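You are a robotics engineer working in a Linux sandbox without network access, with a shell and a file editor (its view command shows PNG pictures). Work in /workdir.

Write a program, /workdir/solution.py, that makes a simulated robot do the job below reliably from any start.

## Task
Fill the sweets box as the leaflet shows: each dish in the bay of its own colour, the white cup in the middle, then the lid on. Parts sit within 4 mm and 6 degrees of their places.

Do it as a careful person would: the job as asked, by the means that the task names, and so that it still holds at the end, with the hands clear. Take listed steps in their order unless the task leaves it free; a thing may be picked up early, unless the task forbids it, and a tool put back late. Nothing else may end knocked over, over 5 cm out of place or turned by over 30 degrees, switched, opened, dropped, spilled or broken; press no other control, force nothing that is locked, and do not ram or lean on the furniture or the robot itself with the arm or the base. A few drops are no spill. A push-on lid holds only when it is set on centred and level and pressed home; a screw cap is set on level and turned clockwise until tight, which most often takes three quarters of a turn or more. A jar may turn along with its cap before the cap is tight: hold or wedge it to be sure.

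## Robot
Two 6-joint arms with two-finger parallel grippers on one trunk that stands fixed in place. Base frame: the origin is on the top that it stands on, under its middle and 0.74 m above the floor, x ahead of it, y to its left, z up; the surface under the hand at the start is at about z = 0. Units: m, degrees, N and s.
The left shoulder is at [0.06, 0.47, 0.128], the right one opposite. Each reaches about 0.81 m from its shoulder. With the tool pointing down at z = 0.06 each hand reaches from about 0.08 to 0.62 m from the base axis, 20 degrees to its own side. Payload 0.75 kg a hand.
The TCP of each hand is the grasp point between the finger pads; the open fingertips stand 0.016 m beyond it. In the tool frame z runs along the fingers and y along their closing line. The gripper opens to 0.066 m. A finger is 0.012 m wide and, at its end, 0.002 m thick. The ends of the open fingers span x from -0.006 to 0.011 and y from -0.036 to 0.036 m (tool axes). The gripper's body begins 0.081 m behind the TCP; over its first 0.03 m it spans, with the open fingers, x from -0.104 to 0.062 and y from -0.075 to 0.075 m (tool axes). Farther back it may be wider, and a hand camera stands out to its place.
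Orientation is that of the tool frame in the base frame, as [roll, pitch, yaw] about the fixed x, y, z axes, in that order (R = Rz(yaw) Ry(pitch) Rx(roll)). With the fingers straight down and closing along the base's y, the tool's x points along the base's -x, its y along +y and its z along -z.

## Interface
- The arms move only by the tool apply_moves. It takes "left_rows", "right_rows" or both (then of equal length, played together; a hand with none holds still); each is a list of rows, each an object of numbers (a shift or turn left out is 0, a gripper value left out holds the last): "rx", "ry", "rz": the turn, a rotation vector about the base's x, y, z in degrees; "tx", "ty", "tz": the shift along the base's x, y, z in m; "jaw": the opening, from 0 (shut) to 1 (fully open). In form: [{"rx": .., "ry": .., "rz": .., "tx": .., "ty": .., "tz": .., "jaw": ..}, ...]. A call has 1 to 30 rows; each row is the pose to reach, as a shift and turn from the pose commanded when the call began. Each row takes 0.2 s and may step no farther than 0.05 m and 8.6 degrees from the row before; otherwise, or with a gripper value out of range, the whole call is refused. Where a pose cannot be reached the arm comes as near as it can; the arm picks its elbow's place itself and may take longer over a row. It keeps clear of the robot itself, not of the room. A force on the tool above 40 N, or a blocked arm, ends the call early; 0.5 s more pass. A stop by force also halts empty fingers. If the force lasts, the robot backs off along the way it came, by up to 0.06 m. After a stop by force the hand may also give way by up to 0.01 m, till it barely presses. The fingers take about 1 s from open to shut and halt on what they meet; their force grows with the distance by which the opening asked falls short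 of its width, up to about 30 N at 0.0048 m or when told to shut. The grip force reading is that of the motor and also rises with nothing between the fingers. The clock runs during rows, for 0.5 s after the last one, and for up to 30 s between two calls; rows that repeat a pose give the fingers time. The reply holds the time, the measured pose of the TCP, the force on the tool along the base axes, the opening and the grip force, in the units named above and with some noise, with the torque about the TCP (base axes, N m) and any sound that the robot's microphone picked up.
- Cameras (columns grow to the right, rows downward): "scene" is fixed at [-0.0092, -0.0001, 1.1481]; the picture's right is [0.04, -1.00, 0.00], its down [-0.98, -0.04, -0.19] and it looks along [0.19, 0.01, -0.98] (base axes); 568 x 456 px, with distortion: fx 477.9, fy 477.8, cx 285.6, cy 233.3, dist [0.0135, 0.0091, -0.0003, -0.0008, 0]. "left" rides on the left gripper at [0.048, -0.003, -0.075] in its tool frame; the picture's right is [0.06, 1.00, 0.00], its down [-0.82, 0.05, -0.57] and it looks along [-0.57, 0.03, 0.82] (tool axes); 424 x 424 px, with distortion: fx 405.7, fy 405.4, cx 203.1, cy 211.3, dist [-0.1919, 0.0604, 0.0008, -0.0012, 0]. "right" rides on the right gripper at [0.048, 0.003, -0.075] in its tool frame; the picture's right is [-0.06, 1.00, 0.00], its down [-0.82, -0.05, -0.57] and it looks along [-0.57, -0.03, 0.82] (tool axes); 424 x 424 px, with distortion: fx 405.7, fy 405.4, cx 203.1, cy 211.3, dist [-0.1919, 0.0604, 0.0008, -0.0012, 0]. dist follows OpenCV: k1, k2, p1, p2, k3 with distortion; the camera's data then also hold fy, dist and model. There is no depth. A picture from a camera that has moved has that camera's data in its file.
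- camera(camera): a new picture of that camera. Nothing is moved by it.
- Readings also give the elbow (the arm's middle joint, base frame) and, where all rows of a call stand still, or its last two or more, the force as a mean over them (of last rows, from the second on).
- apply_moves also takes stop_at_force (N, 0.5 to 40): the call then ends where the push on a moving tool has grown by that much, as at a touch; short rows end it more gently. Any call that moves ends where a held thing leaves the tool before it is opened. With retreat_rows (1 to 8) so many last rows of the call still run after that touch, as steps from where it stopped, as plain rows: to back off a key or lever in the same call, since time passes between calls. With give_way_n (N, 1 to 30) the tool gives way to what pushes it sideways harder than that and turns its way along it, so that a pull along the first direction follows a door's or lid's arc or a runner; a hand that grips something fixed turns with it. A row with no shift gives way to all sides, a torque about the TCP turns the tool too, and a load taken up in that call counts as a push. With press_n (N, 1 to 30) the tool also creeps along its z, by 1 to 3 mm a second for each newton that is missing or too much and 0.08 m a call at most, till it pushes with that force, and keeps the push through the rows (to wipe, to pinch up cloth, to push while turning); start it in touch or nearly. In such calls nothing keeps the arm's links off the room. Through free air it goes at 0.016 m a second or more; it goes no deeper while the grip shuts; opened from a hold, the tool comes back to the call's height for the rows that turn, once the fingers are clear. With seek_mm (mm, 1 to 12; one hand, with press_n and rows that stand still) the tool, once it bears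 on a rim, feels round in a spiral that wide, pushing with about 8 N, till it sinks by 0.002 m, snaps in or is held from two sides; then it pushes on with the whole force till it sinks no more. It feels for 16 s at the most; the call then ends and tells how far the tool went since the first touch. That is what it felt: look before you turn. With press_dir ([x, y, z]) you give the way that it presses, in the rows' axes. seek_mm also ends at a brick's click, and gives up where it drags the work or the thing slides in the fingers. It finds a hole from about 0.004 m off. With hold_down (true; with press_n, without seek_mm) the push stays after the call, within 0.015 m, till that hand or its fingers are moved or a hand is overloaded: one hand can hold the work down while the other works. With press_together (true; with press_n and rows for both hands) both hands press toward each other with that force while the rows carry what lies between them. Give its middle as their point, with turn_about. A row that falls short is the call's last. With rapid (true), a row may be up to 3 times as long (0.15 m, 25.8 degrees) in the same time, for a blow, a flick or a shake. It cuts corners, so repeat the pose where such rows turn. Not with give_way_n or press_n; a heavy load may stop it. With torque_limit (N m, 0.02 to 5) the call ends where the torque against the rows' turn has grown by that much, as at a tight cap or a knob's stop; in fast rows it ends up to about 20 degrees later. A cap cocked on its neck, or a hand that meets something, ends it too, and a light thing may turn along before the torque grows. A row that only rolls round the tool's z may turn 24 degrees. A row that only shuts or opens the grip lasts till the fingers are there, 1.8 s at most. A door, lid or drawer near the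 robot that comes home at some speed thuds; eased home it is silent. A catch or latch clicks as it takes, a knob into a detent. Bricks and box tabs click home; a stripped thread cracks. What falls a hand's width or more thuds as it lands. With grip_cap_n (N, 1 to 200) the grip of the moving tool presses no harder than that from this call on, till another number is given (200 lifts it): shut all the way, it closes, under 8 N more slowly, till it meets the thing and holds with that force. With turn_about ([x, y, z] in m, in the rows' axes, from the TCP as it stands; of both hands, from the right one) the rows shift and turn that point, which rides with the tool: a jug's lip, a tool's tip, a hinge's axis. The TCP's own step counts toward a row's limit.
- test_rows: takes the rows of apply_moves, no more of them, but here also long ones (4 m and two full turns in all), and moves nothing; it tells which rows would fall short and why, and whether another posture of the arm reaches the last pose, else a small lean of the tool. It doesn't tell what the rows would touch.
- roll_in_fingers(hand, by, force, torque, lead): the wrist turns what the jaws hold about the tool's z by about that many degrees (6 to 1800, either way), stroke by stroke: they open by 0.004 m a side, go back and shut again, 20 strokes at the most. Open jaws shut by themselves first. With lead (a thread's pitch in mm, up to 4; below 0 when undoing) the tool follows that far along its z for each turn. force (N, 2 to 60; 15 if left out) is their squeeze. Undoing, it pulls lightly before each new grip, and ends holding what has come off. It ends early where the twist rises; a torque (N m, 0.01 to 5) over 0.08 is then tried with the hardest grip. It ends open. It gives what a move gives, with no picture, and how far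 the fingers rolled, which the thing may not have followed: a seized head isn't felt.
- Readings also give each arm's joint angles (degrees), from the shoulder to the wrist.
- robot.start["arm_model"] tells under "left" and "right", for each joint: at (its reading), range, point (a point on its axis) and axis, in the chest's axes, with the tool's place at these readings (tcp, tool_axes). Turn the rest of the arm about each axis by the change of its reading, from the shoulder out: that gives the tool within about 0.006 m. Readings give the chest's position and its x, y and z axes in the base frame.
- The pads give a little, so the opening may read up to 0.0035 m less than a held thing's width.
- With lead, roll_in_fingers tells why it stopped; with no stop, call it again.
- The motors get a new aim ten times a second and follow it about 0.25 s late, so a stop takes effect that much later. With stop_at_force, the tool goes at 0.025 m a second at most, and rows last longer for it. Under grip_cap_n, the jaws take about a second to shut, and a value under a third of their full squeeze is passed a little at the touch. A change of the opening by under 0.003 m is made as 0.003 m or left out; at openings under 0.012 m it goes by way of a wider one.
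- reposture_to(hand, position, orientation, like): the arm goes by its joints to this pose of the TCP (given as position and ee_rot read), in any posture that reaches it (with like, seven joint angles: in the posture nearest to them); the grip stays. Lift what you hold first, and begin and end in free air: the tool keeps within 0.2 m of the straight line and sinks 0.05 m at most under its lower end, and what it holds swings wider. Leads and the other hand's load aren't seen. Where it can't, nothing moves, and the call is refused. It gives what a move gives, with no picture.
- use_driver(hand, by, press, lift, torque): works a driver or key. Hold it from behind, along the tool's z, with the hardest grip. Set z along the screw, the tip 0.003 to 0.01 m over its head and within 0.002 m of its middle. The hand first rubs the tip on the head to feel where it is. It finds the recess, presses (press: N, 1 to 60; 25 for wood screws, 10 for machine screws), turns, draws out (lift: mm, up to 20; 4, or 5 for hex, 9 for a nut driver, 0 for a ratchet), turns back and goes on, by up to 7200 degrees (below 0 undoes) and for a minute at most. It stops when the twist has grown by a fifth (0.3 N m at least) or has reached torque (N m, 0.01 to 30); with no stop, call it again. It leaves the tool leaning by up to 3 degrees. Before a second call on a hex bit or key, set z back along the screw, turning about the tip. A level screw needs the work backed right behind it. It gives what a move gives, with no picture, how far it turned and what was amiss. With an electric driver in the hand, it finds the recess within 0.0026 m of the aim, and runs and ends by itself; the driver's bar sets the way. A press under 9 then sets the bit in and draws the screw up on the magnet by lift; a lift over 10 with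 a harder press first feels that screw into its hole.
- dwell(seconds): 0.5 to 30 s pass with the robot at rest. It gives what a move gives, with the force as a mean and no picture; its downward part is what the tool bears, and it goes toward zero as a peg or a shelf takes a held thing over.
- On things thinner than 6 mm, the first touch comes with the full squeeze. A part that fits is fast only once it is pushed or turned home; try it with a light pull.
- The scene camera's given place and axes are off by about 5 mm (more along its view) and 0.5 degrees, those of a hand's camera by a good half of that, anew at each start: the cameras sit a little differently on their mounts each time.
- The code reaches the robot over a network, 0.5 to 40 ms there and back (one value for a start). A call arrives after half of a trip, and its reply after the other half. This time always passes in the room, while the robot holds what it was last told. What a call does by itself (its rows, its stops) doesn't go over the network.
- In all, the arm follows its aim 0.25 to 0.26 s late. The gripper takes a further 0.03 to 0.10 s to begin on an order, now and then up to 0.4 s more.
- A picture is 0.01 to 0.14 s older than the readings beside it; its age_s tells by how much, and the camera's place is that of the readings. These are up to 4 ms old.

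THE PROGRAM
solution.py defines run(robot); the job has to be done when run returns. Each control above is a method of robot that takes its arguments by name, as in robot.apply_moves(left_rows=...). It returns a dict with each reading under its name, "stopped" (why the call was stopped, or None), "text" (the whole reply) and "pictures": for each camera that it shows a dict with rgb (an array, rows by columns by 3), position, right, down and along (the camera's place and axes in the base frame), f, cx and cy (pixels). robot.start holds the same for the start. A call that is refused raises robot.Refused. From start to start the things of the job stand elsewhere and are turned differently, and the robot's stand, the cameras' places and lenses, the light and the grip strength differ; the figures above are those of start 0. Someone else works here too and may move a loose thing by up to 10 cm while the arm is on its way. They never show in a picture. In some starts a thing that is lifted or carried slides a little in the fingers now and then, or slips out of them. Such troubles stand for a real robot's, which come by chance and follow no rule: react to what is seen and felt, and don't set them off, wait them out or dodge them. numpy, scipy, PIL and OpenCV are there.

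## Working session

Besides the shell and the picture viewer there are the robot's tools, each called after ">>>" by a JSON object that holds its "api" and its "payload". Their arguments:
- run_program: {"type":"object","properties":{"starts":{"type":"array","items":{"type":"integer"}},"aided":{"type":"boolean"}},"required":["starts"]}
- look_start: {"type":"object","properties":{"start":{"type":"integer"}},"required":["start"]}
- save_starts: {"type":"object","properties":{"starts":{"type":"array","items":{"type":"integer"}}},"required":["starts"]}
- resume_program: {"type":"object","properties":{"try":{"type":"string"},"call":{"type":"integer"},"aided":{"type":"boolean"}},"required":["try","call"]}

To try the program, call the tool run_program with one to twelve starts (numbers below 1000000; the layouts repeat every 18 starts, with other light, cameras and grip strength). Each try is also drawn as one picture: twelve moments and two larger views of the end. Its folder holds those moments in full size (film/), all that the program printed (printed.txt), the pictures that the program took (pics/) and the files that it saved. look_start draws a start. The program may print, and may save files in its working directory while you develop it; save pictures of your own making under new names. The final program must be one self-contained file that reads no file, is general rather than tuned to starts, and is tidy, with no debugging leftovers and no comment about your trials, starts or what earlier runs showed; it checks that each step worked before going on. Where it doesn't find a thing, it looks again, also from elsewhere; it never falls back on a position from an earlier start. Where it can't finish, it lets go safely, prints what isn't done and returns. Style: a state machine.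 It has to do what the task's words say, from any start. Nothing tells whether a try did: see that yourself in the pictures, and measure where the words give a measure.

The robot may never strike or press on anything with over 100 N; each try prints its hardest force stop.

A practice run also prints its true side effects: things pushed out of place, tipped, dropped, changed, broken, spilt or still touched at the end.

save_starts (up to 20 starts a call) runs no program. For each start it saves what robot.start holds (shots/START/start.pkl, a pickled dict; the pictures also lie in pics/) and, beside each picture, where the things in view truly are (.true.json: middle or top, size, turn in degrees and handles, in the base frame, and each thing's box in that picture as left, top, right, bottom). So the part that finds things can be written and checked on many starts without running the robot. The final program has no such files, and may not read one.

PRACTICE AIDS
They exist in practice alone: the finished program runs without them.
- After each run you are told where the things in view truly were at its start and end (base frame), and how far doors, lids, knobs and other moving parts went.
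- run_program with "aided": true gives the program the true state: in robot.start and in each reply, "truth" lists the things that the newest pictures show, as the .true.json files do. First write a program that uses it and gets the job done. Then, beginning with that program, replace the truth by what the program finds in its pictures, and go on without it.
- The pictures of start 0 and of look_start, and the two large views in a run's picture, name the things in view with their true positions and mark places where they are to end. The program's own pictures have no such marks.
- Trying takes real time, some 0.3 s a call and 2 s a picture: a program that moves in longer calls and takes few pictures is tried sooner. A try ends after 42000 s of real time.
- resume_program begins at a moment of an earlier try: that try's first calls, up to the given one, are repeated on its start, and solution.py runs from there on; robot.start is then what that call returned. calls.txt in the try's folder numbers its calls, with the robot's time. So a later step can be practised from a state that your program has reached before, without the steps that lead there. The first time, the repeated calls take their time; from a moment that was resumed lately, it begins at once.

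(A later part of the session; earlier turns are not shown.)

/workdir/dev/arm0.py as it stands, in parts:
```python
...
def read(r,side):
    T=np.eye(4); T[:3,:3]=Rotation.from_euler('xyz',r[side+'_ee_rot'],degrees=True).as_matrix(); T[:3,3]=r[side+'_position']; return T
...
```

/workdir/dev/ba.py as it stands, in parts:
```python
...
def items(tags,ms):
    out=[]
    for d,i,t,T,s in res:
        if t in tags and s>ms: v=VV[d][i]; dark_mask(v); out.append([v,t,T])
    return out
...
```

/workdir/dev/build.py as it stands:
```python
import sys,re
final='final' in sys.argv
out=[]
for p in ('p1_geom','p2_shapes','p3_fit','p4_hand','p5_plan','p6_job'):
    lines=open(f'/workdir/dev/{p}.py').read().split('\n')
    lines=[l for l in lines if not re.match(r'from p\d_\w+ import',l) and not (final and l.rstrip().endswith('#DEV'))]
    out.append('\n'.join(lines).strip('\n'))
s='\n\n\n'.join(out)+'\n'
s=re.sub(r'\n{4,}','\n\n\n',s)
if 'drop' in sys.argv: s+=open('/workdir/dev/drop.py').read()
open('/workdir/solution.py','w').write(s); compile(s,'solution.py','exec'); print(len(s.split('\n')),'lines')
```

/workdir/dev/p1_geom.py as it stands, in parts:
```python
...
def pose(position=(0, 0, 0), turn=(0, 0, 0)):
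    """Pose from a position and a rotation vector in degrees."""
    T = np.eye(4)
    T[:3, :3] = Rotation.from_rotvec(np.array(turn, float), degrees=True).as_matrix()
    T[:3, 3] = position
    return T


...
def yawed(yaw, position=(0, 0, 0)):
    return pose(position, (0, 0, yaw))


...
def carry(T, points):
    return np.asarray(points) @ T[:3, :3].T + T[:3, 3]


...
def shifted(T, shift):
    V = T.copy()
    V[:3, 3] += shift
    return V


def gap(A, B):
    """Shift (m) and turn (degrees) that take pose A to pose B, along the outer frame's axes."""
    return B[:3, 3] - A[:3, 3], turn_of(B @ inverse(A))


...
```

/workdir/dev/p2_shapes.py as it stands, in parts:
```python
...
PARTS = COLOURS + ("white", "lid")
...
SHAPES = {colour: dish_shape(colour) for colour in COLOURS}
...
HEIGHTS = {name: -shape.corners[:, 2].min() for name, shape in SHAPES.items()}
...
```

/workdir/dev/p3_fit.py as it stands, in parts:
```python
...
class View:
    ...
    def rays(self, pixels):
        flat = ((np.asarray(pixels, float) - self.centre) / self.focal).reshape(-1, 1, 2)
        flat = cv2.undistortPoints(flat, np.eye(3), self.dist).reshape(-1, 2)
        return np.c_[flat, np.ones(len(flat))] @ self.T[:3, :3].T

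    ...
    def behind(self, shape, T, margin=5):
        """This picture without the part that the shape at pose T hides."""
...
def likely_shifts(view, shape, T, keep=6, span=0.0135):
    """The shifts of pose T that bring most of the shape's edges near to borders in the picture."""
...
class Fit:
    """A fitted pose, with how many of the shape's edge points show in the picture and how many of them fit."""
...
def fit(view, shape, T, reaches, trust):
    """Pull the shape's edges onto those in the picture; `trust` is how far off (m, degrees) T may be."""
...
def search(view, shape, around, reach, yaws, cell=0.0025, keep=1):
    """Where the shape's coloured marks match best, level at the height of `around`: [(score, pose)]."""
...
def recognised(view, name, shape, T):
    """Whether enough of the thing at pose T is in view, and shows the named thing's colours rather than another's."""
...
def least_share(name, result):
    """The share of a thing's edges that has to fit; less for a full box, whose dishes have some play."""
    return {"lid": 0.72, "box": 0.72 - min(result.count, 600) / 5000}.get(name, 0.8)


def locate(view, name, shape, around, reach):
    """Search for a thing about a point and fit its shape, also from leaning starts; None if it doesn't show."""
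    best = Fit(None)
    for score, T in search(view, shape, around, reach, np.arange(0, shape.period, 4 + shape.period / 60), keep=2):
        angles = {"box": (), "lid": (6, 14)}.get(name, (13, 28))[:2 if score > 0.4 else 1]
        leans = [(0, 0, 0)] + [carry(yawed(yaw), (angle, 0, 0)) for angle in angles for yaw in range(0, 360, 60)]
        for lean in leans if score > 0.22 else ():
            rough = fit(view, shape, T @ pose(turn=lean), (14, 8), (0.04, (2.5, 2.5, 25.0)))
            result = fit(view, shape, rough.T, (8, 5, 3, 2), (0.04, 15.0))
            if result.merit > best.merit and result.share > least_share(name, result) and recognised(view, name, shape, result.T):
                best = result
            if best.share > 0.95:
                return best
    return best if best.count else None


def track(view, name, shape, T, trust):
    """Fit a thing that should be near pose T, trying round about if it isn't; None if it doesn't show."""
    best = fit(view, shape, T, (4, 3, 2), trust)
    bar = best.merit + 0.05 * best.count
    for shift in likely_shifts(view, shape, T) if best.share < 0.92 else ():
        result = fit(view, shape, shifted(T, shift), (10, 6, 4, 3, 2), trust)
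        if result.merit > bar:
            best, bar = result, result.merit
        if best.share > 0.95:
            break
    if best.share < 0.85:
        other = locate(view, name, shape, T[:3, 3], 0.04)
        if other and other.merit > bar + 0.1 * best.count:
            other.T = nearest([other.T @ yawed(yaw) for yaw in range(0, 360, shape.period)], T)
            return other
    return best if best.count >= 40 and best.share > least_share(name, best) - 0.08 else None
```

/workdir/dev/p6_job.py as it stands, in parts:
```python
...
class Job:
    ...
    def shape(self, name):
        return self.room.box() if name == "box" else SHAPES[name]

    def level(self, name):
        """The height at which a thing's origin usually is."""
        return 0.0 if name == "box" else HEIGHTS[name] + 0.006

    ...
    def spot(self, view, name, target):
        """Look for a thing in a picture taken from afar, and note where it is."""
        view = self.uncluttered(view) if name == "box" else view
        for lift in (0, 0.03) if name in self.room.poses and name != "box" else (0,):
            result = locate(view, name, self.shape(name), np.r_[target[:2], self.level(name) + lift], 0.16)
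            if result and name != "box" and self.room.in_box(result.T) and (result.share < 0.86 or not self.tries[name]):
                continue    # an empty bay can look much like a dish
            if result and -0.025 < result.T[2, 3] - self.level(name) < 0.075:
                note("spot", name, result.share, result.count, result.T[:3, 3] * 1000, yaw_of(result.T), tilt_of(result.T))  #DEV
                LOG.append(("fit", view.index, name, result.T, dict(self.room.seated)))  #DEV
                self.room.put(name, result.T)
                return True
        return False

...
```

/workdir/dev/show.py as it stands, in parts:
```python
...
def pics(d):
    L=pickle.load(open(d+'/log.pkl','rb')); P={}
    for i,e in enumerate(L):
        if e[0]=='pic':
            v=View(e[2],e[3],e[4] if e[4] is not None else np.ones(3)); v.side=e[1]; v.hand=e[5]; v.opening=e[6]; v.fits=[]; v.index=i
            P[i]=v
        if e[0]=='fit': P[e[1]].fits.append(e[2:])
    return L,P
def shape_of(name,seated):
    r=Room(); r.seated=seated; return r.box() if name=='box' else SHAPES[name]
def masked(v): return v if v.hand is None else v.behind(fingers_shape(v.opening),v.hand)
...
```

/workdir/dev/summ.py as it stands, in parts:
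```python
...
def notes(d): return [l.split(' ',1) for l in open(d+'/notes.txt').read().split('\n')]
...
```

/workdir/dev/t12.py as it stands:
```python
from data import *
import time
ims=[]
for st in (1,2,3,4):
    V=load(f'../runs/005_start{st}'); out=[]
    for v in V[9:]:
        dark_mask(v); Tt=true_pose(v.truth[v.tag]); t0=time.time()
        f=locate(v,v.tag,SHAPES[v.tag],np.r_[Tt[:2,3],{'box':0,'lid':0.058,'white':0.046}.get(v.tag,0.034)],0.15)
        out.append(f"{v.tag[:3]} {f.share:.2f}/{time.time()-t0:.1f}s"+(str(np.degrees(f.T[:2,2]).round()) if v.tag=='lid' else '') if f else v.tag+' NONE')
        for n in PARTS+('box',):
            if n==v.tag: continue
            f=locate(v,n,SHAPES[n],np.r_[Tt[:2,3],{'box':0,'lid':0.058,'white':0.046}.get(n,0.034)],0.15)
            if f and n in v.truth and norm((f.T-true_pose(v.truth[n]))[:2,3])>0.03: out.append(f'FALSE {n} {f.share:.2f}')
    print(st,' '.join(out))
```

```bash
cd /workdir/dev; python - <<'E'
s=open('p3_fit.py').read()
old=s[s.index('def locate('):s.index('def track(')]
new='''def leans(angles, yaws=(0,)):
    """Turns that tip a thing by each of the angles toward each of six sides."""
    return [pose(turn=carry(yawed(side), (angle, 0, 0))) @ yawed(yaw)
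            for angle in angles for yaw in yaws for side in range(0, 360, 60)]


def locate(view, name, shape, around, reach, steep=False):
    """Search for a thing about a point and fit its shape, also from leaning starts; None if it doesn't show."""
    best = Fit(None)
    for score, T in search(view, shape, around, reach, np.arange(0, shape.period, 4 + shape.period / 60), keep=2):
        if steep:    # the search tells nothing of how a steeply tipped thing is turned
            starts, reaches, slack = leans([35] * (score > 0.35), range(0, shape.period, 30)), (20, 14, 8), 5.0
        else:
            angles = {"box": (), "lid": (6, 14)}.get(name, (13, 28))[:2 if score > 0.4 else 1]
            starts, reaches, slack = [np.eye(4)] + leans(angles), (14, 8), 2.5
        for start in starts if score > 0.22 else ():
            rough = fit(view, shape, T @ start, reaches, (0.04, (slack, slack, 25.0)))
            result = fit(view, shape, rough.T, (8, 5, 3, 2), (0.04, 15.0))
            if result.merit > best.merit and result.share > least_share(name, result) and recognised(view, name, shape, result.T):
                best = result
            if best.share > 0.95:
                return best
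    return best if best.count else None


'''
s=s.replace(old,new); open('p3_fit.py','w').write(s)
s=open('p6_job.py').read()
old='''        for lift in (0, 0.03) if name in self.room.poses and name != "box" else (0,):
            result = locate(view, name, self.shape(name), np.r_[target[:2], self.level(name) + lift], 0.16)
'''
new='''        lost = name in PARTS and name in self.room.poses    # it may lie on something, or tipped
        for lift, steep in ((0, False), (0.03, False), (0, True))[:3 if lost else 1]:
            result = locate(view, name, self.shape(name), np.r_[target[:2], self.level(name) + lift], 0.16, steep)
'''
assert old in s
s=s.replace(old,new); open('p6_job.py','w').write(s)
E
cat > t55.py <<'E'
from show import *
import time
def test(run,name,lo,hi,n=12):
    L,P=pics('/workdir/runs/'+run)
    ids=[i for i in P if lo<i<hi and P[i].side!='scene'][:n]; out=[]
    for i in ids:
        v=masked(P[i]); t0=time.time()
        ray=v.rays([[212,170]])[0]; c=v.T[:3,3]+ray*(0.036-v.T[2,3])/ray[2]; c[2]=HEIGHTS[name]+0.006
        r=locate(v,name,SHAPES[name],c,0.16,True)
        out.append((f'{i}:{r.share:.2f} {(r.T[:3,3]*1000).round()} tilt {np.degrees(np.arccos(r.T[2,2])):.0f}' if r else f'{i}:-')+f' {time.time()-t0:.1f}s')
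    print(run,name,'; '.join(out))
test('024_start2','pink',1032,1400,25)
test('023_start13','yellow',690,900)
test('023_start15','yellow',830,1000)
test('022_start0','white',1620,1800)
test('022_start3','white',1340,1500)
test('022_start2','yellow',1055,1200)
test('022_start4','red',150,300)
E
python t55.py
```

```text
024_start2 pink 1035:- 2.8s; 1044:0.97 [356. -73.  61.] tilt 39 0.4s; 1055:0.99 [363. -70.  61.] tilt 39 0.8s; 1065:0.99 [355. -68.  61.] tilt 39 0.2s; 1069:0.98 [354. -70.  60.] tilt 38 1.9s; 1076:0.98 [356. -68.  61.] tilt 39 0.2s; 1080:0.97 [357. -70.  61.] tilt 39 1.5s; 1084:0.96 [356. -71.  61.] tilt 38 1.3s; 1090:0.98 [359. -70.  61.] tilt 39 0.2s; 1094:0.97 [355. -75.  61.] tilt 38 0.3s; 1098:- 1.8s; 1102:- 0.0s; 1106:- 0.0s; 1112:0.96 [359. -64.  63.] tilt 39 0.8s; 1118:- 0.0s; 1124:- 0.0s; 1130:- 0.0s; 1136:- 0.0s; 1142:- 0.0s; 1146:- 0.0s; 1150:- 0.0s; 1156:- 0.0s; 1164:- 0.0s; 1172:- 0.0s; 1176:- 0.0s
023_start13 yellow 691:- 2.7s; 700:- 0.0s; 712:- 5.0s; 722:- 0.0s; 726:- 0.0s; 735:- 4.9s; 739:- 2.4s; 743:- 4.9s; 751:- 0.0s; 755:- 0.0s; 761:- 0.0s; 767:- 0.0s
023_start15 yellow 835:- 2.4s; 844:- 4.9s; 853:- 2.5s; 863:- 0.0s; 867:- 4.8s; 876:- 2.5s; 880:- 2.4s; 884:- 0.0s; 888:- 0.0s; 894:- 0.0s; 898:- 4.3s; 904:- 0.0s
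022_start0 white 1624:- 0.0s; 1634:- 0.4s; 1646:- 0.0s; 1657:- 0.0s; 1661:- 0.0s; 1668:- 0.0s; 1672:- 0.0s; 1676:- 0.0s; 1680:- 0.0s; 1686:- 0.4s; 1692:- 0.0s; 1696:- 0.4s
022_start3 white 1349:- 0.0s; 1358:- 0.0s; 1369:- 0.0s; 1379:- 0.0s; 1383:- 0.0s; 1390:- 0.0s; 1396:- 0.3s; 1400:- 0.0s; 1404:- 0.0s; 1410:- 0.0s; 1414:- 0.0s; 1420:- 0.0s
022_start2 yellow 1068:- 0.0s; 1077:- 2.4s; 1088:- 0.0s; 1098:- 2.3s; 1102:- 2.4s; 1109:- 2.5s; 1113:- 2.4s; 1117:- 2.6s; 1121:- 0.0s; 1125:- 2.1s; 1129:- 0.0s; 1133:- 0.0s
022_start4 red 157:- 2.5s; 166:- 5.1s; 177:- 2.3s; 187:- 4.3s; 193:- 2.4s; 200:- 2.4s; 204:- 4.4s; 210:- 2.3s; 216:- 0.0s; 220:- 2.3s; 224:- 2.2s; 230:- 4.5s
```

```bash
cd /workdir/dev; python build.py drop; python t12.py
```

```text
1610 lines
1 red 0.99/0.1s red 0.95/0.1s blu 0.99/0.1s blu 0.94/1.0s gre 0.97/0.1s gre 0.95/0.2s pur 0.99/0.1s pur 0.93/0.9s yel 1.00/0.1s yel 0.96/0.1s pin 0.99/0.1s pin 1.00/0.1s box 0.86/0.4s box 0.97/0.3s box 0.94/0.3s box 0.96/0.2s whi 0.98/0.0s whi 0.99/0.1s lid 1.00/0.1s[ 2. -3.] lid 0.89/1.1s[ 2. -3.] lid 1.00/0.1s[ 2. -3.]
2 red 0.99/0.1s red 0.97/0.1s blu 0.99/0.1s blu 0.99/0.1s gre 0.95/0.1s gre 0.97/0.1s pur 0.98/0.1s pur 0.92/0.9s yel 1.00/0.1s yel 1.00/0.1s pin 0.99/0.1s pin 1.00/0.1s box 0.91/0.4s box 0.96/0.2s box 0.92/0.4s box 0.95/0.2s whi 1.00/0.0s whi 0.99/0.0s lid 0.97/0.1s[ 2. -3.] lid 0.93/1.4s[ 2. -4.] lid 0.93/1.0s[ 2. -3.]
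3 red 0.99/0.1s red 0.99/0.1s blu 0.98/0.1s blu 0.91/1.1s gre 0.98/0.1s gre 0.98/0.1s pur 0.99/0.1s pur 0.94/1.0s yel 0.99/0.1s yel 0.96/0.1s pin 0.98/0.1s pin 1.00/0.1s box 0.98/0.2s box 0.97/0.2s box 0.96/0.2s box 0.94/0.4s whi 1.00/0.0s whi 1.00/0.1s lid 0.99/0.1s[-1.  3.] lid 1.00/0.2s[-1.  4.] lid 0.99/0.1s[-2.  3.]
4 red 0.98/0.2s red 0.99/0.1s blu 1.00/0.1s blu 0.99/0.1s gre 0.93/0.6s gre 0.96/0.1s pur 0.97/0.1s pur 0.97/0.1s yel 1.00/0.1s yel 1.00/0.1s pin 0.99/0.1s pin 1.00/0.1s box 0.96/0.2s box 0.97/0.3s box 0.94/0.3s box 0.97/0.2s whi 0.99/0.0s whi 1.00/0.1s lid 0.98/0.1s[-2. -1.] lid 1.00/0.1s[-2. -0.] lid 1.00/0.1s[-2. -0.]
```

>>> {"api": "run_program", "payload": {"starts": [2,18,19,20,21,22], "aided": true}}

```text
start 2: the program ran to its end; ended at 722 s after 483 calls; force stops 0; side effects: none; picture: runs/025_start2/film.png
truly, at the start (base frame, m): lacquer sweets box middle [0.358, -0.061, 0.01], turned -94.0 degrees; candied coconut dish middle [0.257, 0.12, 0.025], turned -80.0 degrees; candied ginger dish middle [0.215, 0.318, 0.023], turned 20.0 degrees; candied kumquat dish middle [0.445, 0.299, 0.025], turned 76.0 degrees; candied lotus seed dish middle [0.36, 0.336, 0.025], turned -94.0 degrees; candied tamarind dish middle [0.546, 0.206, 0.022], turned -178.0 degrees; candied winter melon dish middle [0.169, 0.116, 0.015], turned -85.0 degrees; sweets box lid middle [0.39, -0.29, 0.05], turned 1.0 degrees; sweet dish board middle [0.376, 0.206, 0.005], turned -90.0 degrees; sweets box leaflet middle [0.659, -0.084, 0.133], turned -91.0 degrees; sweets lid board middle [0.364, -0.336, 0.005], turned -86.0 degrees
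truly, at the end (base frame, m): lacquer sweets box middle [0.356, -0.063, 0.01], turned -93.0 degrees; candied coconut dish middle [0.411, -0.065, 0.021], turned -93.0 degrees; candied ginger dish middle [0.386, -0.015, 0.021], turned -33.0 degrees; candied kumquat dish middle [0.33, -0.014, 0.021], turned 27.0 degrees; candied lotus seed dish middle [0.3, -0.061, 0.021], turned 87.0 degrees; candied tamarind dish middle [0.326, -0.109, 0.021], turned 147.0 degrees; candied winter melon dish middle [0.383, -0.113, 0.021], turned -153.0 degrees; melon seed cup middle [0.355, -0.062, 0.028], turned 147.0 degrees; sweets box lid middle [0.354, -0.063, 0.046], turned 27.0 degrees; sweets lid board middle [0.364, -0.336, 0.005], turned -86.0 degrees; sweet dish board middle [0.376, 0.206, 0.005], turned -90.0 degrees
Interrupted in step 'deliver': stopped in row 15 (right hand): the held thing left the tool; the commanded pose is now the measured one
Interrupted in step 'deliver': practice drop
Interrupted in step 'deliver': practice drop
Interrupted in step 'deliver': stopped in row 7 (right hand): the held thing left the tool; the commanded pose is now the measured one
Interrupted in step 'deliver': practice drop
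Interrupted in step 'deliver': practice drop
The box is filled and its lid is on.
tries [2, 2, 2, 2, 1, 1, 3, 1] t 721.7

start 18: the program ran to its end; ended at 726 s after 506 calls; force stops 0; side effects: none; picture: runs/025_start18/film.png
truly, at the start (base frame, m): lacquer sweets box middle [0.323, -0.035, 0.01], turned -88.0 degrees; candied coconut dish middle [0.125, 0.288, 0.015], turned -54.0 degrees; candied ginger dish middle [0.121, 0.142, 0.015], turned -93.0 degrees; candied kumquat dish middle [0.405, 0.188, 0.025], turned 90.0 degrees; candied lotus seed dish middle [0.284, 0.409, 0.02], turned -20.0 degrees; candied tamarind dish middle [0.427, 0.322, 0.025], turned 68.0 degrees; candied winter melon dish middle [0.266, 0.219, 0.025], turned -158.0 degrees; melon seed cup middle [0.408, -0.207, 0.032], turned 98.0 degrees; sweets box lid middle [0.31, -0.415, 0.05], turned -176.0 degrees; sweets lid board middle [0.302, -0.325, 0.005], turned -82.0 degrees; sweet dish board middle [0.325, 0.25, 0.005], turned -90.0 degrees; sweets box leaflet middle [0.615, 0.011, 0.133], turned -91.0 degrees
truly, at the end (base frame, m): lacquer sweets box middle [0.323, -0.034, 0.01], turned -88.0 degrees; candied coconut dish middle [0.379, -0.032, 0.021], turned -88.0 degrees; candied ginger dish middle [0.349, 0.016, 0.021], turned -28.0 degrees; candied kumquat dish middle [0.293, 0.014, 0.021], turned 32.0 degrees; candied lotus seed dish middle [0.266, -0.036, 0.021], turned 92.0 degrees; candied tamarind dish middle [0.296, -0.083, 0.021], turned 151.0 degrees; candied winter melon dish middle [0.353, -0.081, 0.021], turned -148.0 degrees; melon seed cup middle [0.323, -0.033, 0.028], turned -88.0 degrees; sweets box lid middle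 [0.324, -0.033, 0.046], turned -148.0 degrees; sweets lid board middle [0.302, -0.326, 0.005], turned -82.0 degrees; sweet dish board middle [0.325, 0.25, 0.005], turned -90.0 degrees
Interrupted in step 'deliver': practice drop
Interrupted in step 'deliver': practice drop
Interrupted in step 'deliver': practice drop
The box is filled and its lid is on.
tries [1, 1, 1, 2, 1, 2, 2, 3] t 726.4

start 19: the program ran to its end; ended at 904 s after 423 calls; force stops 0; side effects: none; picture: runs/025_start19/film.png
truly, at the start (base frame, m): lacquer sweets box middle [0.308, -0.067, 0.01], turned -89.0 degrees; candied coconut dish middle [0.275, 0.104, 0.025], turned 18.0 degrees; candied ginger dish middle [0.209, 0.286, 0.021], turned -50.0 degrees; candied kumquat dish middle [0.499, 0.204, 0.025], turned -9.0 degrees; candied lotus seed dish middle [0.359, 0.364, 0.019], turned -158.0 degrees; candied tamarind dish middle [0.35, 0.24, 0.025], turned -40.0 degrees; candied winter melon dish middle [0.174, 0.13, 0.015], turned 75.0 degrees; melon seed cup middle [0.5, -0.083, 0.022], turned 179.0 degrees; sweets box lid middle [0.418, -0.434, 0.049], turned -176.0 degrees; sweet dish board middle [0.375, 0.2, 0.005], turned -90.0 degrees; sweets box leaflet middle [0.645, -0.096, 0.133], turned -91.0 degrees; sweets lid board middle [0.337, -0.338, 0.005], turned -87.0 degrees
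truly, at the end (base frame, m): lacquer sweets box middle [0.308, -0.068, 0.01], turned -89.0 degrees; candied coconut dish middle [0.364, -0.067, 0.021], turned -90.0 degrees; candied ginger dish middle [0.336, -0.02, 0.021], turned -30.0 degrees; candied lotus seed dish middle [0.203, -0.063, 0.04], turned 146.0 degrees; candied tamarind dish middle [0.35, 0.24, 0.025], turned -40.0 degrees; candied winter melon dish middle [0.174, 0.13, 0.015], turned 75.0 degrees; melon seed cup middle [0.5, -0.083, 0.022], turned 179.0 degrees; sweets box lid middle [0.418, -0.434, 0.049], turned -176.0 degrees; sweets lid board middle [0.337, -0.338, 0.005], turned -87.0 degrees; sweet dish board middle [0.375, 0.2, 0.005], turned -90.0 degrees
Interrupted in step 'deliver': practice drop
Interrupted in step 'deliver': practice drop
Not in place: the purple dish, the yellow dish, the pink dish, the white cup, the lid
tries [2, 1, 1, 1, 0, 0, 0, 0] t 903.7

start 20: the program ran to its end; ended at 606 s after 428 calls; force stops 0; side effects: none; picture: runs/025_start20/film.png
truly, at the start (base frame, m): lacquer sweets box middle [0.358, -0.061, 0.01], turned -94.0 degrees; candied coconut dish middle [0.257, 0.12, 0.025], turned -80.0 degrees; candied ginger dish middle [0.215, 0.318, 0.023], turned 20.0 degrees; candied kumquat dish middle [0.445, 0.299, 0.025], turned 76.0 degrees; candied lotus seed dish middle [0.36, 0.336, 0.025], turned -94.0 degrees; candied tamarind dish middle [0.546, 0.206, 0.022], turned -178.0 degrees; candied winter melon dish middle [0.169, 0.116, 0.015], turned -85.0 degrees; melon seed cup middle [0.189, -0.36, 0.026], turned -93.0 degrees; sweets box lid middle [0.39, -0.29, 0.05], turned 1.0 degrees; sweet dish board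 middle [0.376, 0.206, 0.005], turned -90.0 degrees; sweets lid board middle [0.364, -0.336, 0.005], turned -86.0 degrees; sweets box leaflet middle [0.659, -0.084, 0.133], turned -91.0 degrees
truly, at the end (base frame, m): lacquer sweets box middle [0.36, -0.067, 0.01], turned -95.0 degrees; candied coconut dish middle [0.416, -0.07, 0.021], turned -95.0 degrees; candied ginger dish middle [0.392, -0.021, 0.021], turned -35.0 degrees; candied kumquat dish middle [0.336, -0.016, 0.021], turned 25.0 degrees; candied lotus seed dish middle [0.304, -0.062, 0.021], turned 85.0 degrees; candied tamarind dish middle [0.329, -0.114, 0.021], turned 145.0 degrees; candied winter melon dish middle [0.383, -0.116, 0.021], turned -155.0 degrees; melon seed cup middle [0.359, -0.066, 0.028], turned -155.0 degrees; sweets box lid middle [0.36, -0.067, 0.046], turned 24.0 degrees; sweets lid board middle [0.364, -0.336, 0.005], turned -86.0 degrees; sweet dish board middle [0.376, 0.206, 0.005], turned -90.0 degrees
Interrupted in step 'deliver': practice drop
Interrupted in step 'deliver': practice drop
Interrupted in step 'deliver': practice drop
Interrupted in step 'deliver': practice drop
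The box is filled and its lid is on.
tries [1, 2, 1, 2, 1, 1, 1, 2] t 605.8

start 21: the program ran to its end; ended at 691 s after 458 calls; force stops 0; side effects: none; picture: runs/025_start21/film.png
truly, at the start (base frame, m): lacquer sweets box middle [0.353, -0.057, 0.01], turned -92.0 degrees; candied coconut dish middle [0.2, 0.15, 0.02], turned 98.0 degrees; candied ginger dish middle [0.373, 0.256, 0.025], turned 5.0 degrees; candied kumquat dish middle [0.316, 0.141, 0.025], turned -166.0 degrees; candied lotus seed dish middle [0.475, 0.372, 0.022], turned -56.0 degrees; candied tamarind dish middle [0.291, 0.373, 0.02], turned -16.0 degrees; candied winter melon dish middle [0.167, -0.006, 0.015], turned -167.0 degrees; melon seed cup middle [0.201, -0.238, 0.027], turned 152.0 degrees; sweets box lid middle [0.425, -0.34, 0.05], turned -90.0 degrees; sweet dish board middle [0.368, 0.218, 0.005], turned -87.0 degrees; sweets lid board middle [0.375, -0.34, 0.005], turned -90.0 degrees; sweets box leaflet middle [0.65, -0.075, 0.133], turned -92.0 degrees
truly, at the end (base frame, m): lacquer sweets box middle [0.356, -0.056, 0.01], turned -92.0 degrees; candied coconut dish middle [0.412, -0.059, 0.021], turned -91.0 degrees; candied ginger dish middle [0.386, -0.009, 0.021], turned -33.0 degrees; candied kumquat dish middle [0.331, -0.007, 0.021], turned 28.0 degrees; candied lotus seed dish middle [0.301, -0.054, 0.021], turned 88.0 degrees; candied tamarind dish middle [0.327, -0.105, 0.021], turned 147.0 degrees; candied winter melon dish middle [0.383, -0.106, 0.021], turned -152.0 degrees; melon seed cup middle [0.357, -0.056, 0.028], turned 147.0 degrees; sweets box lid middle [0.357, -0.055, 0.046], turned -93.0 degrees;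 sweets lid board middle [0.375, -0.34, 0.005], turned -90.0 degrees; sweet dish board middle [0.369, 0.218, 0.005], turned -87.0 degrees
Interrupted in step 'deliver': practice drop
Interrupted in step 'grip': stopped in row 6 (right hand): the held thing left the tool; the commanded pose is now the measured one
Interrupted in step 'deliver': practice drop
Interrupted in step 'deliver': practice drop
Interrupted in step 'deliver': practice drop
The box is filled and its lid is on.
tries [1, 3, 2, 1, 2, 1, 1, 2] t 690.6

start 22: the program ran to its end; ended at 696 s after 493 calls; force stops 0; side effects: none; picture: runs/025_start22/film.png
truly, at the start (base frame, m): lacquer sweets box middle [0.327, -0.061, 0.01], turned -87.0 degrees; candied coconut dish middle [0.163, 0.008, 0.015], turned -127.0 degrees; candied ginger dish middle [0.448, 0.266, 0.025], turned 78.0 degrees; candied kumquat dish middle [0.479, 0.078, 0.023], turned 78.0 degrees; candied lotus seed dish middle [0.337, 0.312, 0.025], turned -21.0 degrees; candied tamarind dish middle [0.547, 0.285, 0.02], turned 50.0 degrees; candied winter melon dish middle [0.313, 0.138, 0.025], turned 16.0 degrees; melon seed cup middle [0.249, -0.358, 0.032], turned -118.0 degrees; sweets box lid middle [0.42, -0.331, 0.05], turned -88.0 degrees; sweet dish board middle [0.373, 0.219, 0.005], turned -90.0 degrees; sweets lid board middle [0.37, -0.333, 0.005], turned -88.0 degrees; sweets box leaflet middle [0.65, -0.064, 0.133], turned -92.0 degrees
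truly, at the end (base frame, m): lacquer sweets box middle [0.324, -0.059, 0.01], turned -87.0 degrees; candied coconut dish middle [0.381, -0.056, 0.021], turned -87.0 degrees; candied ginger dish middle [0.349, -0.009, 0.021], turned -28.0 degrees; candied kumquat dish middle [0.295, -0.013, 0.021], turned 33.0 degrees; candied lotus seed dish middle [0.269, -0.061, 0.021], turned 94.0 degrees; candied tamarind dish middle [0.298, -0.109, 0.021], turned 154.0 degrees; candied winter melon dish middle [0.354, -0.107, 0.021], turned -147.0 degrees; melon seed cup middle [0.325, -0.058, 0.028], turned -147.0 degrees; sweets box lid middle [0.323, -0.059, 0.046], turned -87.0 degrees; sweets lid board middle [0.37, -0.333, 0.005], turned -88.0 degrees; sweet dish board middle [0.373, 0.219, 0.005], turned -90.0 degrees
Interrupted in step 'deliver': practice drop
Interrupted in step 'deliver': practice drop
Interrupted in step 'deliver': practice drop
The box is filled and its lid is on.
tries [2, 1, 1, 2, 2, 2, 1, 2] t 696.4
```

```bash
cd /workdir/dev; grep -H TILTED ../runs/025_*/notes.txt | cut -c9-140; python summ.py 025 | sed -e 's/[0-9]*:weak:box:[0-9.]*//g; s/[0-9]*:LOST:lid//g' | cut -c1-600; cat > t56.py <<'E'
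import glob,pickle,re,sys
import numpy as np
# real slips in unaided runs: which state, and the height/place at the time
rows=[]
for d in sorted(glob.glob('/workdir/runs/0[12]*_start*')):
    try: N=[l.split(' ',1) for l in open(d+'/notes.txt').read().split('\n')]
    except Exception: continue
    st=None; ev=[]
    for i,t in N:
        if t.startswith('STATE'): st=t.split()[1:3]
        if t.startswith('STOP') and 'held thing' in t: ev.append(st[0]+':'+st[1][:3])
    if int(d.split('/')[-1][:3])>=13: rows.append((d.split('/')[-1],ev))
n=len(rows); allv=[e for _,ev in rows for e in ev]
from collections import Counter
print(n,'runs',len(allv),'slips; runs with slips',sum(bool(ev) for _,ev in rows),Counter(e.split(':')[0] for e in allv),Counter(e.split(':')[1] for e in allv))
E
python t56.py
```

```text
025_start18/notes.txt:1112 TILTED melon seed cup 26 [0.323, -0.034, 0.036]
025_start19/notes.txt:739 TILTED candied lotus seed dish 101 [0.203, -0.063, 0.04]
025_start2/notes.txt:546 TILTED candied kumquat dish 29 [0.34, 0.004, 0.042]
025_start21/notes.txt:259 TILTED candied ginger dish 19 [0.389, -0.008, 0.028]
025_start2 tries [2, 2, 2, 2, 1, 1, 3, 1] t 721.7 | seat xy 77.8 z -0.9..30.6 (0.2) tilt 29.1 yaw 15.4 | 153:STOP[stopped in row 15 (right hand): the held thing left the] 154:recover:red 161:find:red 393:LOST:box 395:find_box:blue 548:STOP[practice drop] 549:recover:green 554:find:green 823:STOP[practice drop] 824:recover:purple 831:find:purple 1330:STOP[stopped in row 7 (right hand): the held thing left the ] 1331:recover:white 1334:find:white 1434:STOP[practice drop] 1435:recover:white 1438:find:white 1444:LOST:white 1446:LOST:white 1453:LOST:white 1455:LOST:white 1464:LOST:white 1466:LOST:w
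025_start18 tries [1, 1, 1, 2, 1, 2, 2, 3] t 726.4 | seat xy 56.5 z -0.9..22.4 (0.2) tilt 26.7 yaw 5.3 | 459:relay:purple 533:find:purple 811:relay:pink 886:find:pink 1114:STOP[practice drop] 1115:recover:white 1118:find:white 1134:LOST:white 1454:STOP[practice drop] 1455:recover:lid 1458:find:lid      1529:STOP[practice drop] 1530:recover:lid 1533:find:lid               
025_start19 tries [2, 1, 1, 1, 0, 0, 0, 0] t 903.7 | seat xy 13.4 z -0.6..13.1 (12.7) tilt 4.5 yaw 14.7 | leaflet 0.72 256:STOP[practice drop] 257:recover:red 262:find:red 741:STOP[practice drop] 742:recover:purple 745:find:purple 755:LOST:purple 757:LOST:purple 764:LOST:purple 766:LOST:purple 775:LOST:purple 777:LOST:purple
025_start20 tries [1, 2, 1, 2, 1, 1, 1, 2] t 605.8 | seat xy 68.6 z -0.4..21.6 (0.1) tilt 9.8 yaw 1.0 |  314:STOP[practice drop] 315:recover:blue 322:find:blue 671:STOP[practice drop] 672:recover:purple 679:find:purple 1364:STOP[practice drop] 1365:recover:lid 1368:find:lid            1450:STOP[practice drop] 1451:recover:lid 1454:find:lid
025_start21 tries [1, 3, 2, 1, 2, 1, 1, 2] t 690.6 | seat xy 57.0 z -0.3..21.3 (0.5) tilt 19.6 yaw 4.4 | 261:STOP[practice drop] 262:recover:blue 267:find:blue 283:LOST:blue 354:STOP[stopped in row 6 (right hand): the held thing left the ] 355:recover:blue 360:find:blue 586:STOP[practice drop] 587:recover:green 594:find:green 922:LOST:yellow 924:find:yellow 1478:STOP[practice drop] 1479:recover:lid 1482:find:lid      1558:STOP[practice drop] 1559:recover:lid 1562:find:lid
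025_start22 tries [2, 1, 1, 2, 2, 2, 1, 2] t 696.4 | seat xy 2.5 z -0.4..8.3 (0.3) tilt 8.7 yaw 0.8 | 153:STOP[practice drop] 154:recover:red 159:find:red 567:relay:purple 645:find:purple 768:relay:yellow 845:find:yellow 980:relay:pink 1073:find:pink  1492:STOP[practice drop] 1493:recover:lid 1496:find:lid       1544:weak:lid:0.7473684 1587:STOP[practice drop] 1588:recover:lid 1591:find:lid 
89 runs 35 slips; runs with slips 24 Counter({'grip': 20, 'deliver': 14, 'recover': 1}) Counter({'whi': 7, 'blu': 6, 'red': 6, 'lid': 5, 'gre': 4, 'pur': 3, 'pin': 2, 'yel': 2})
```

```bash
cd /workdir/dev; awk '$1>=335 && $1<=430' ../runs/025_start2/notes.txt | cut -c1-130; awk '$1>=1540 && $1<=1548' ../runs/025_start22/notes.txt | cut -c1-130; python show.py 025_start2 345,377,385,393,416 0.8
```

```text
338 track box 0.98203593 328 moved [-8.5, 1.7, 4.9] [-1.6, 0.7, -1.4]
340 STATE approach blue left 173.50
348 track blue 0.87349397 145 moved [-5.2, -7.4, 3.4] [-1.3, -0.1, -2.2]
350 off 0.02 [16.7, -3.4, -37.7] [-1.8, 0.1, -2.6]
354 track blue 0.93869734 245 moved [-2.1, 2.0, 0.1] [-1.1, 0.1, -1.2]
356 off 0.02 [-2.4, 2.2, -0.4] [-1.3, 0.2, -1.2]
360 track blue 0.9736842 259 moved [-0.3, 0.3, 0.2] [-0.2, -0.1, -0.0]
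362 off 0.02 [-0.8, 0.2, 0.1] [-0.4, 0.0, 0.1]
366 track blue 0.9400545 345 moved [-0.7, 0.8, -0.8] [-0.0, 0.3, -0.2]
368 off 0 [-0.2, 1.0, 0.3] [-0.2, 0.0, -0.1]
369 STATE grip blue left 186.30
371 grip 50.40 19.50
375 track blue 0.96166134 301 moved [0.2, -0.6, 0.2] [0.0, 0.2, 0.0]
377 STATE deliver blue left 189.80
383 track blue 0.9453376 294 moved [-0.2, 0.4, 0.1] [0.1, -0.2, 0.3]
385 track box 0.96428573 54 moved [0.2, 1.0, -0.3] [-0.0, 0.0, -0.2]
387 STATE lower blue left 195.90
391 track blue 0.95498395 297 moved [0.0, -0.0, -0.0] [0.0, -0.0, 0.0]
393 track box LOST
395 STATE find_box blue left 197.20
396 lead box 0 1.00 0 [350.2, -68.9, 5.6]
406 spot box 0.96357614 582 [356.8, -67.1, 0.1] -2.65 0.13
408 STATE deliver blue right 212.30
416 track blue 0.948553 295 moved [-0.1, 0.0, 0.1] [0.1, 0.1, 0.1]
418 track box 0.94827586 55 moved [-6.4, -1.8, 6.2] [0.0, 0.0, -0.6]
420 STATE lower blue left 226.60
424 track blue 0.9614148 299 moved [0.0, -0.0, -0.0] [-0.0, -0.1, -0.0]
426 track box 0.9818182 54 moved [-0.7, -0.2, 0.4] [-0.0, 0.0, -0.5]
428 off 38.00 [-2.0, 1.8, -7.6] [0.7, 0.5, -0.4]
1540 STATE approach lid right 667.70
1544 track lid 0.7473684 71 moved [-1.9, -1.5, 4.8] [-1.9, 1.3, 1.1]
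1546 off 0.02 [-4.6, 19.1, -34.3] [-2.0, 1.0, 0.6]
```

View /tmp/a.png

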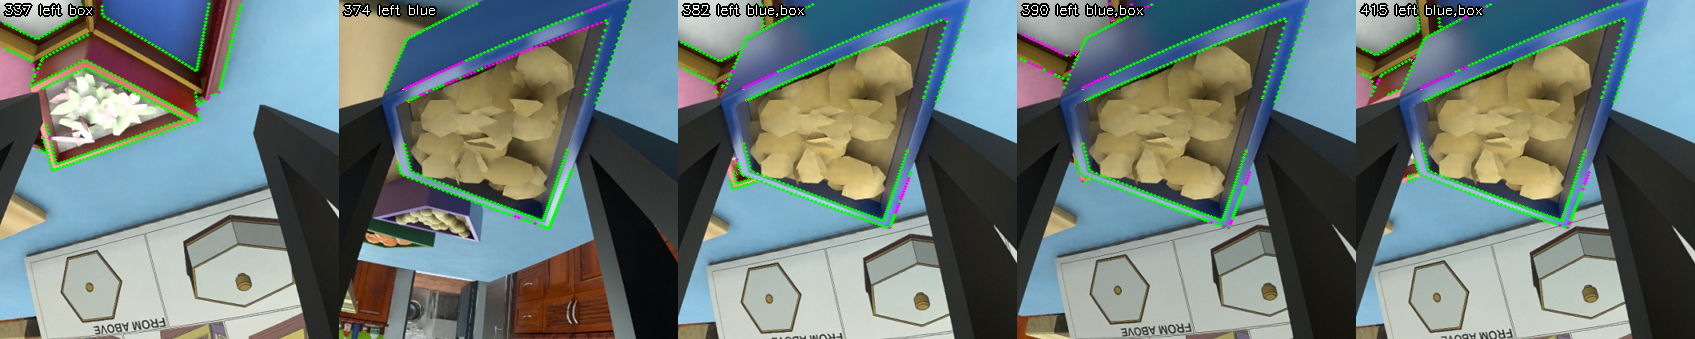

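```bash
cd /workdir/dev; cat > t57.py <<'E'
from show import *
L,P=pics('/workdir/runs/025_start2')
v=P[390]; w=masked(v)
held=[f for f in v.fits if f[0]=='blue'][0][1]; _,box,seated=[f for f in v.fits if f[0]=='box'][0]
w=w.behind(SHAPES['blue'],held,3); sh=shape_of('box',seated)
r=fit(w,sh,box,(4,3,2),(0.003,(0.5,0.5,1.2))); print(r.count,r.share,gap(box,r.T))
for s in likely_shifts(w,sh,box):
    r=fit(w,sh,shifted(box,s),(10,6,4,3,2),(0.003,(0.5,0.5,1.2))); print(s.round(4),r.count,round(r.share,2),(gap(box,r.T)[0]*1000).round(1))
import glob
from collections import Counter
C=Counter(); lost=Counter()
for d in sorted(glob.glob('/workdir/runs/02[0-5]_start*')+glob.glob('/workdir/runs/019_start*')):
    st=None; lo=999
    for l in open(d+'/notes.txt').read().split('\n'):
        w=l.split()
        if w[1]=='STATE': st=w[2],w[3]
        if w[1:3]==['track','box'] and st[0] in('deliver','lower'):
            if w[3]=='LOST': lost[(int(d.split('start')[1])%18,d.split('/')[-1],st)]+=1
            elif int(w[4])<60: C[(int(d.split('start')[1])%18,st[1])]+=1
print(sorted(C.items())); print(sorted(lost.items()))
E
python t57.py
```

```text
39 0.975 (array([-0.00049641, -0.00055269,  0.00029054]), array([-0.00769528, -0.0033801 , -0.1652808 ]))
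[-0.0013  0.      0.0014] 37 0.97 [-0.7 -0.2  0.8]
[ 0.0014 -0.0027 -0.0027] 31 0.84 [ 0.9 -2.2 -2.1]
[-0.0027  0.0027  0.0054] 31 0.69 [-2.5  2.2  4.4]
[ 0.004  -0.0054 -0.0067] 23 0.68 [ 3.2 -5.1 -6.7]
[-0.0054  0.0054  0.0095] 17 0.32 [-5.   5.4  9.5]
[-0.004  -0.0027  0.    ] 26 0.53 [-3.5 -2.3  0.1]
[((0, 'red'), 2), ((0, 'yellow'), 1), ((1, 'red'), 4), ((2, 'blue'), 8), ((2, 'red'), 14), ((6, 'green'), 1), ((6, 'red'), 3), ((7, 'blue'), 1), ((7, 'red'), 7), ((12, 'purple'), 2), ((13, 'white'), 1), ((16, 'red'), 2), ((17, 'red'), 3)]
[((2, '022_start2', ('lower', 'red')), 1), ((2, '025_start2', ('lower', 'blue')), 1), ((11, '023_start11', ('deliver', 'red')), 5)]
```

```bash
cd /workdir/dev; python - <<'E'
s=open('p3_fit.py').read()
old='''    return best if best.count >= 40 and best.share > least_share(name, best) - 0.08 else None
'''
new='''    enough = best.count >= (25 if best.share > 0.9 else 40)
    return best if enough and best.share > least_share(name, best) - 0.08 else None
'''
assert old in s
open('p3_fit.py','w').write(s.replace(old,new))
E
python build.py; du -sh ../runs; df -h /workdir | tail -1
```

```text
1573 lines
5.0G	../runs
/dev/vda        252G  6.6G   75G   9% /
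```

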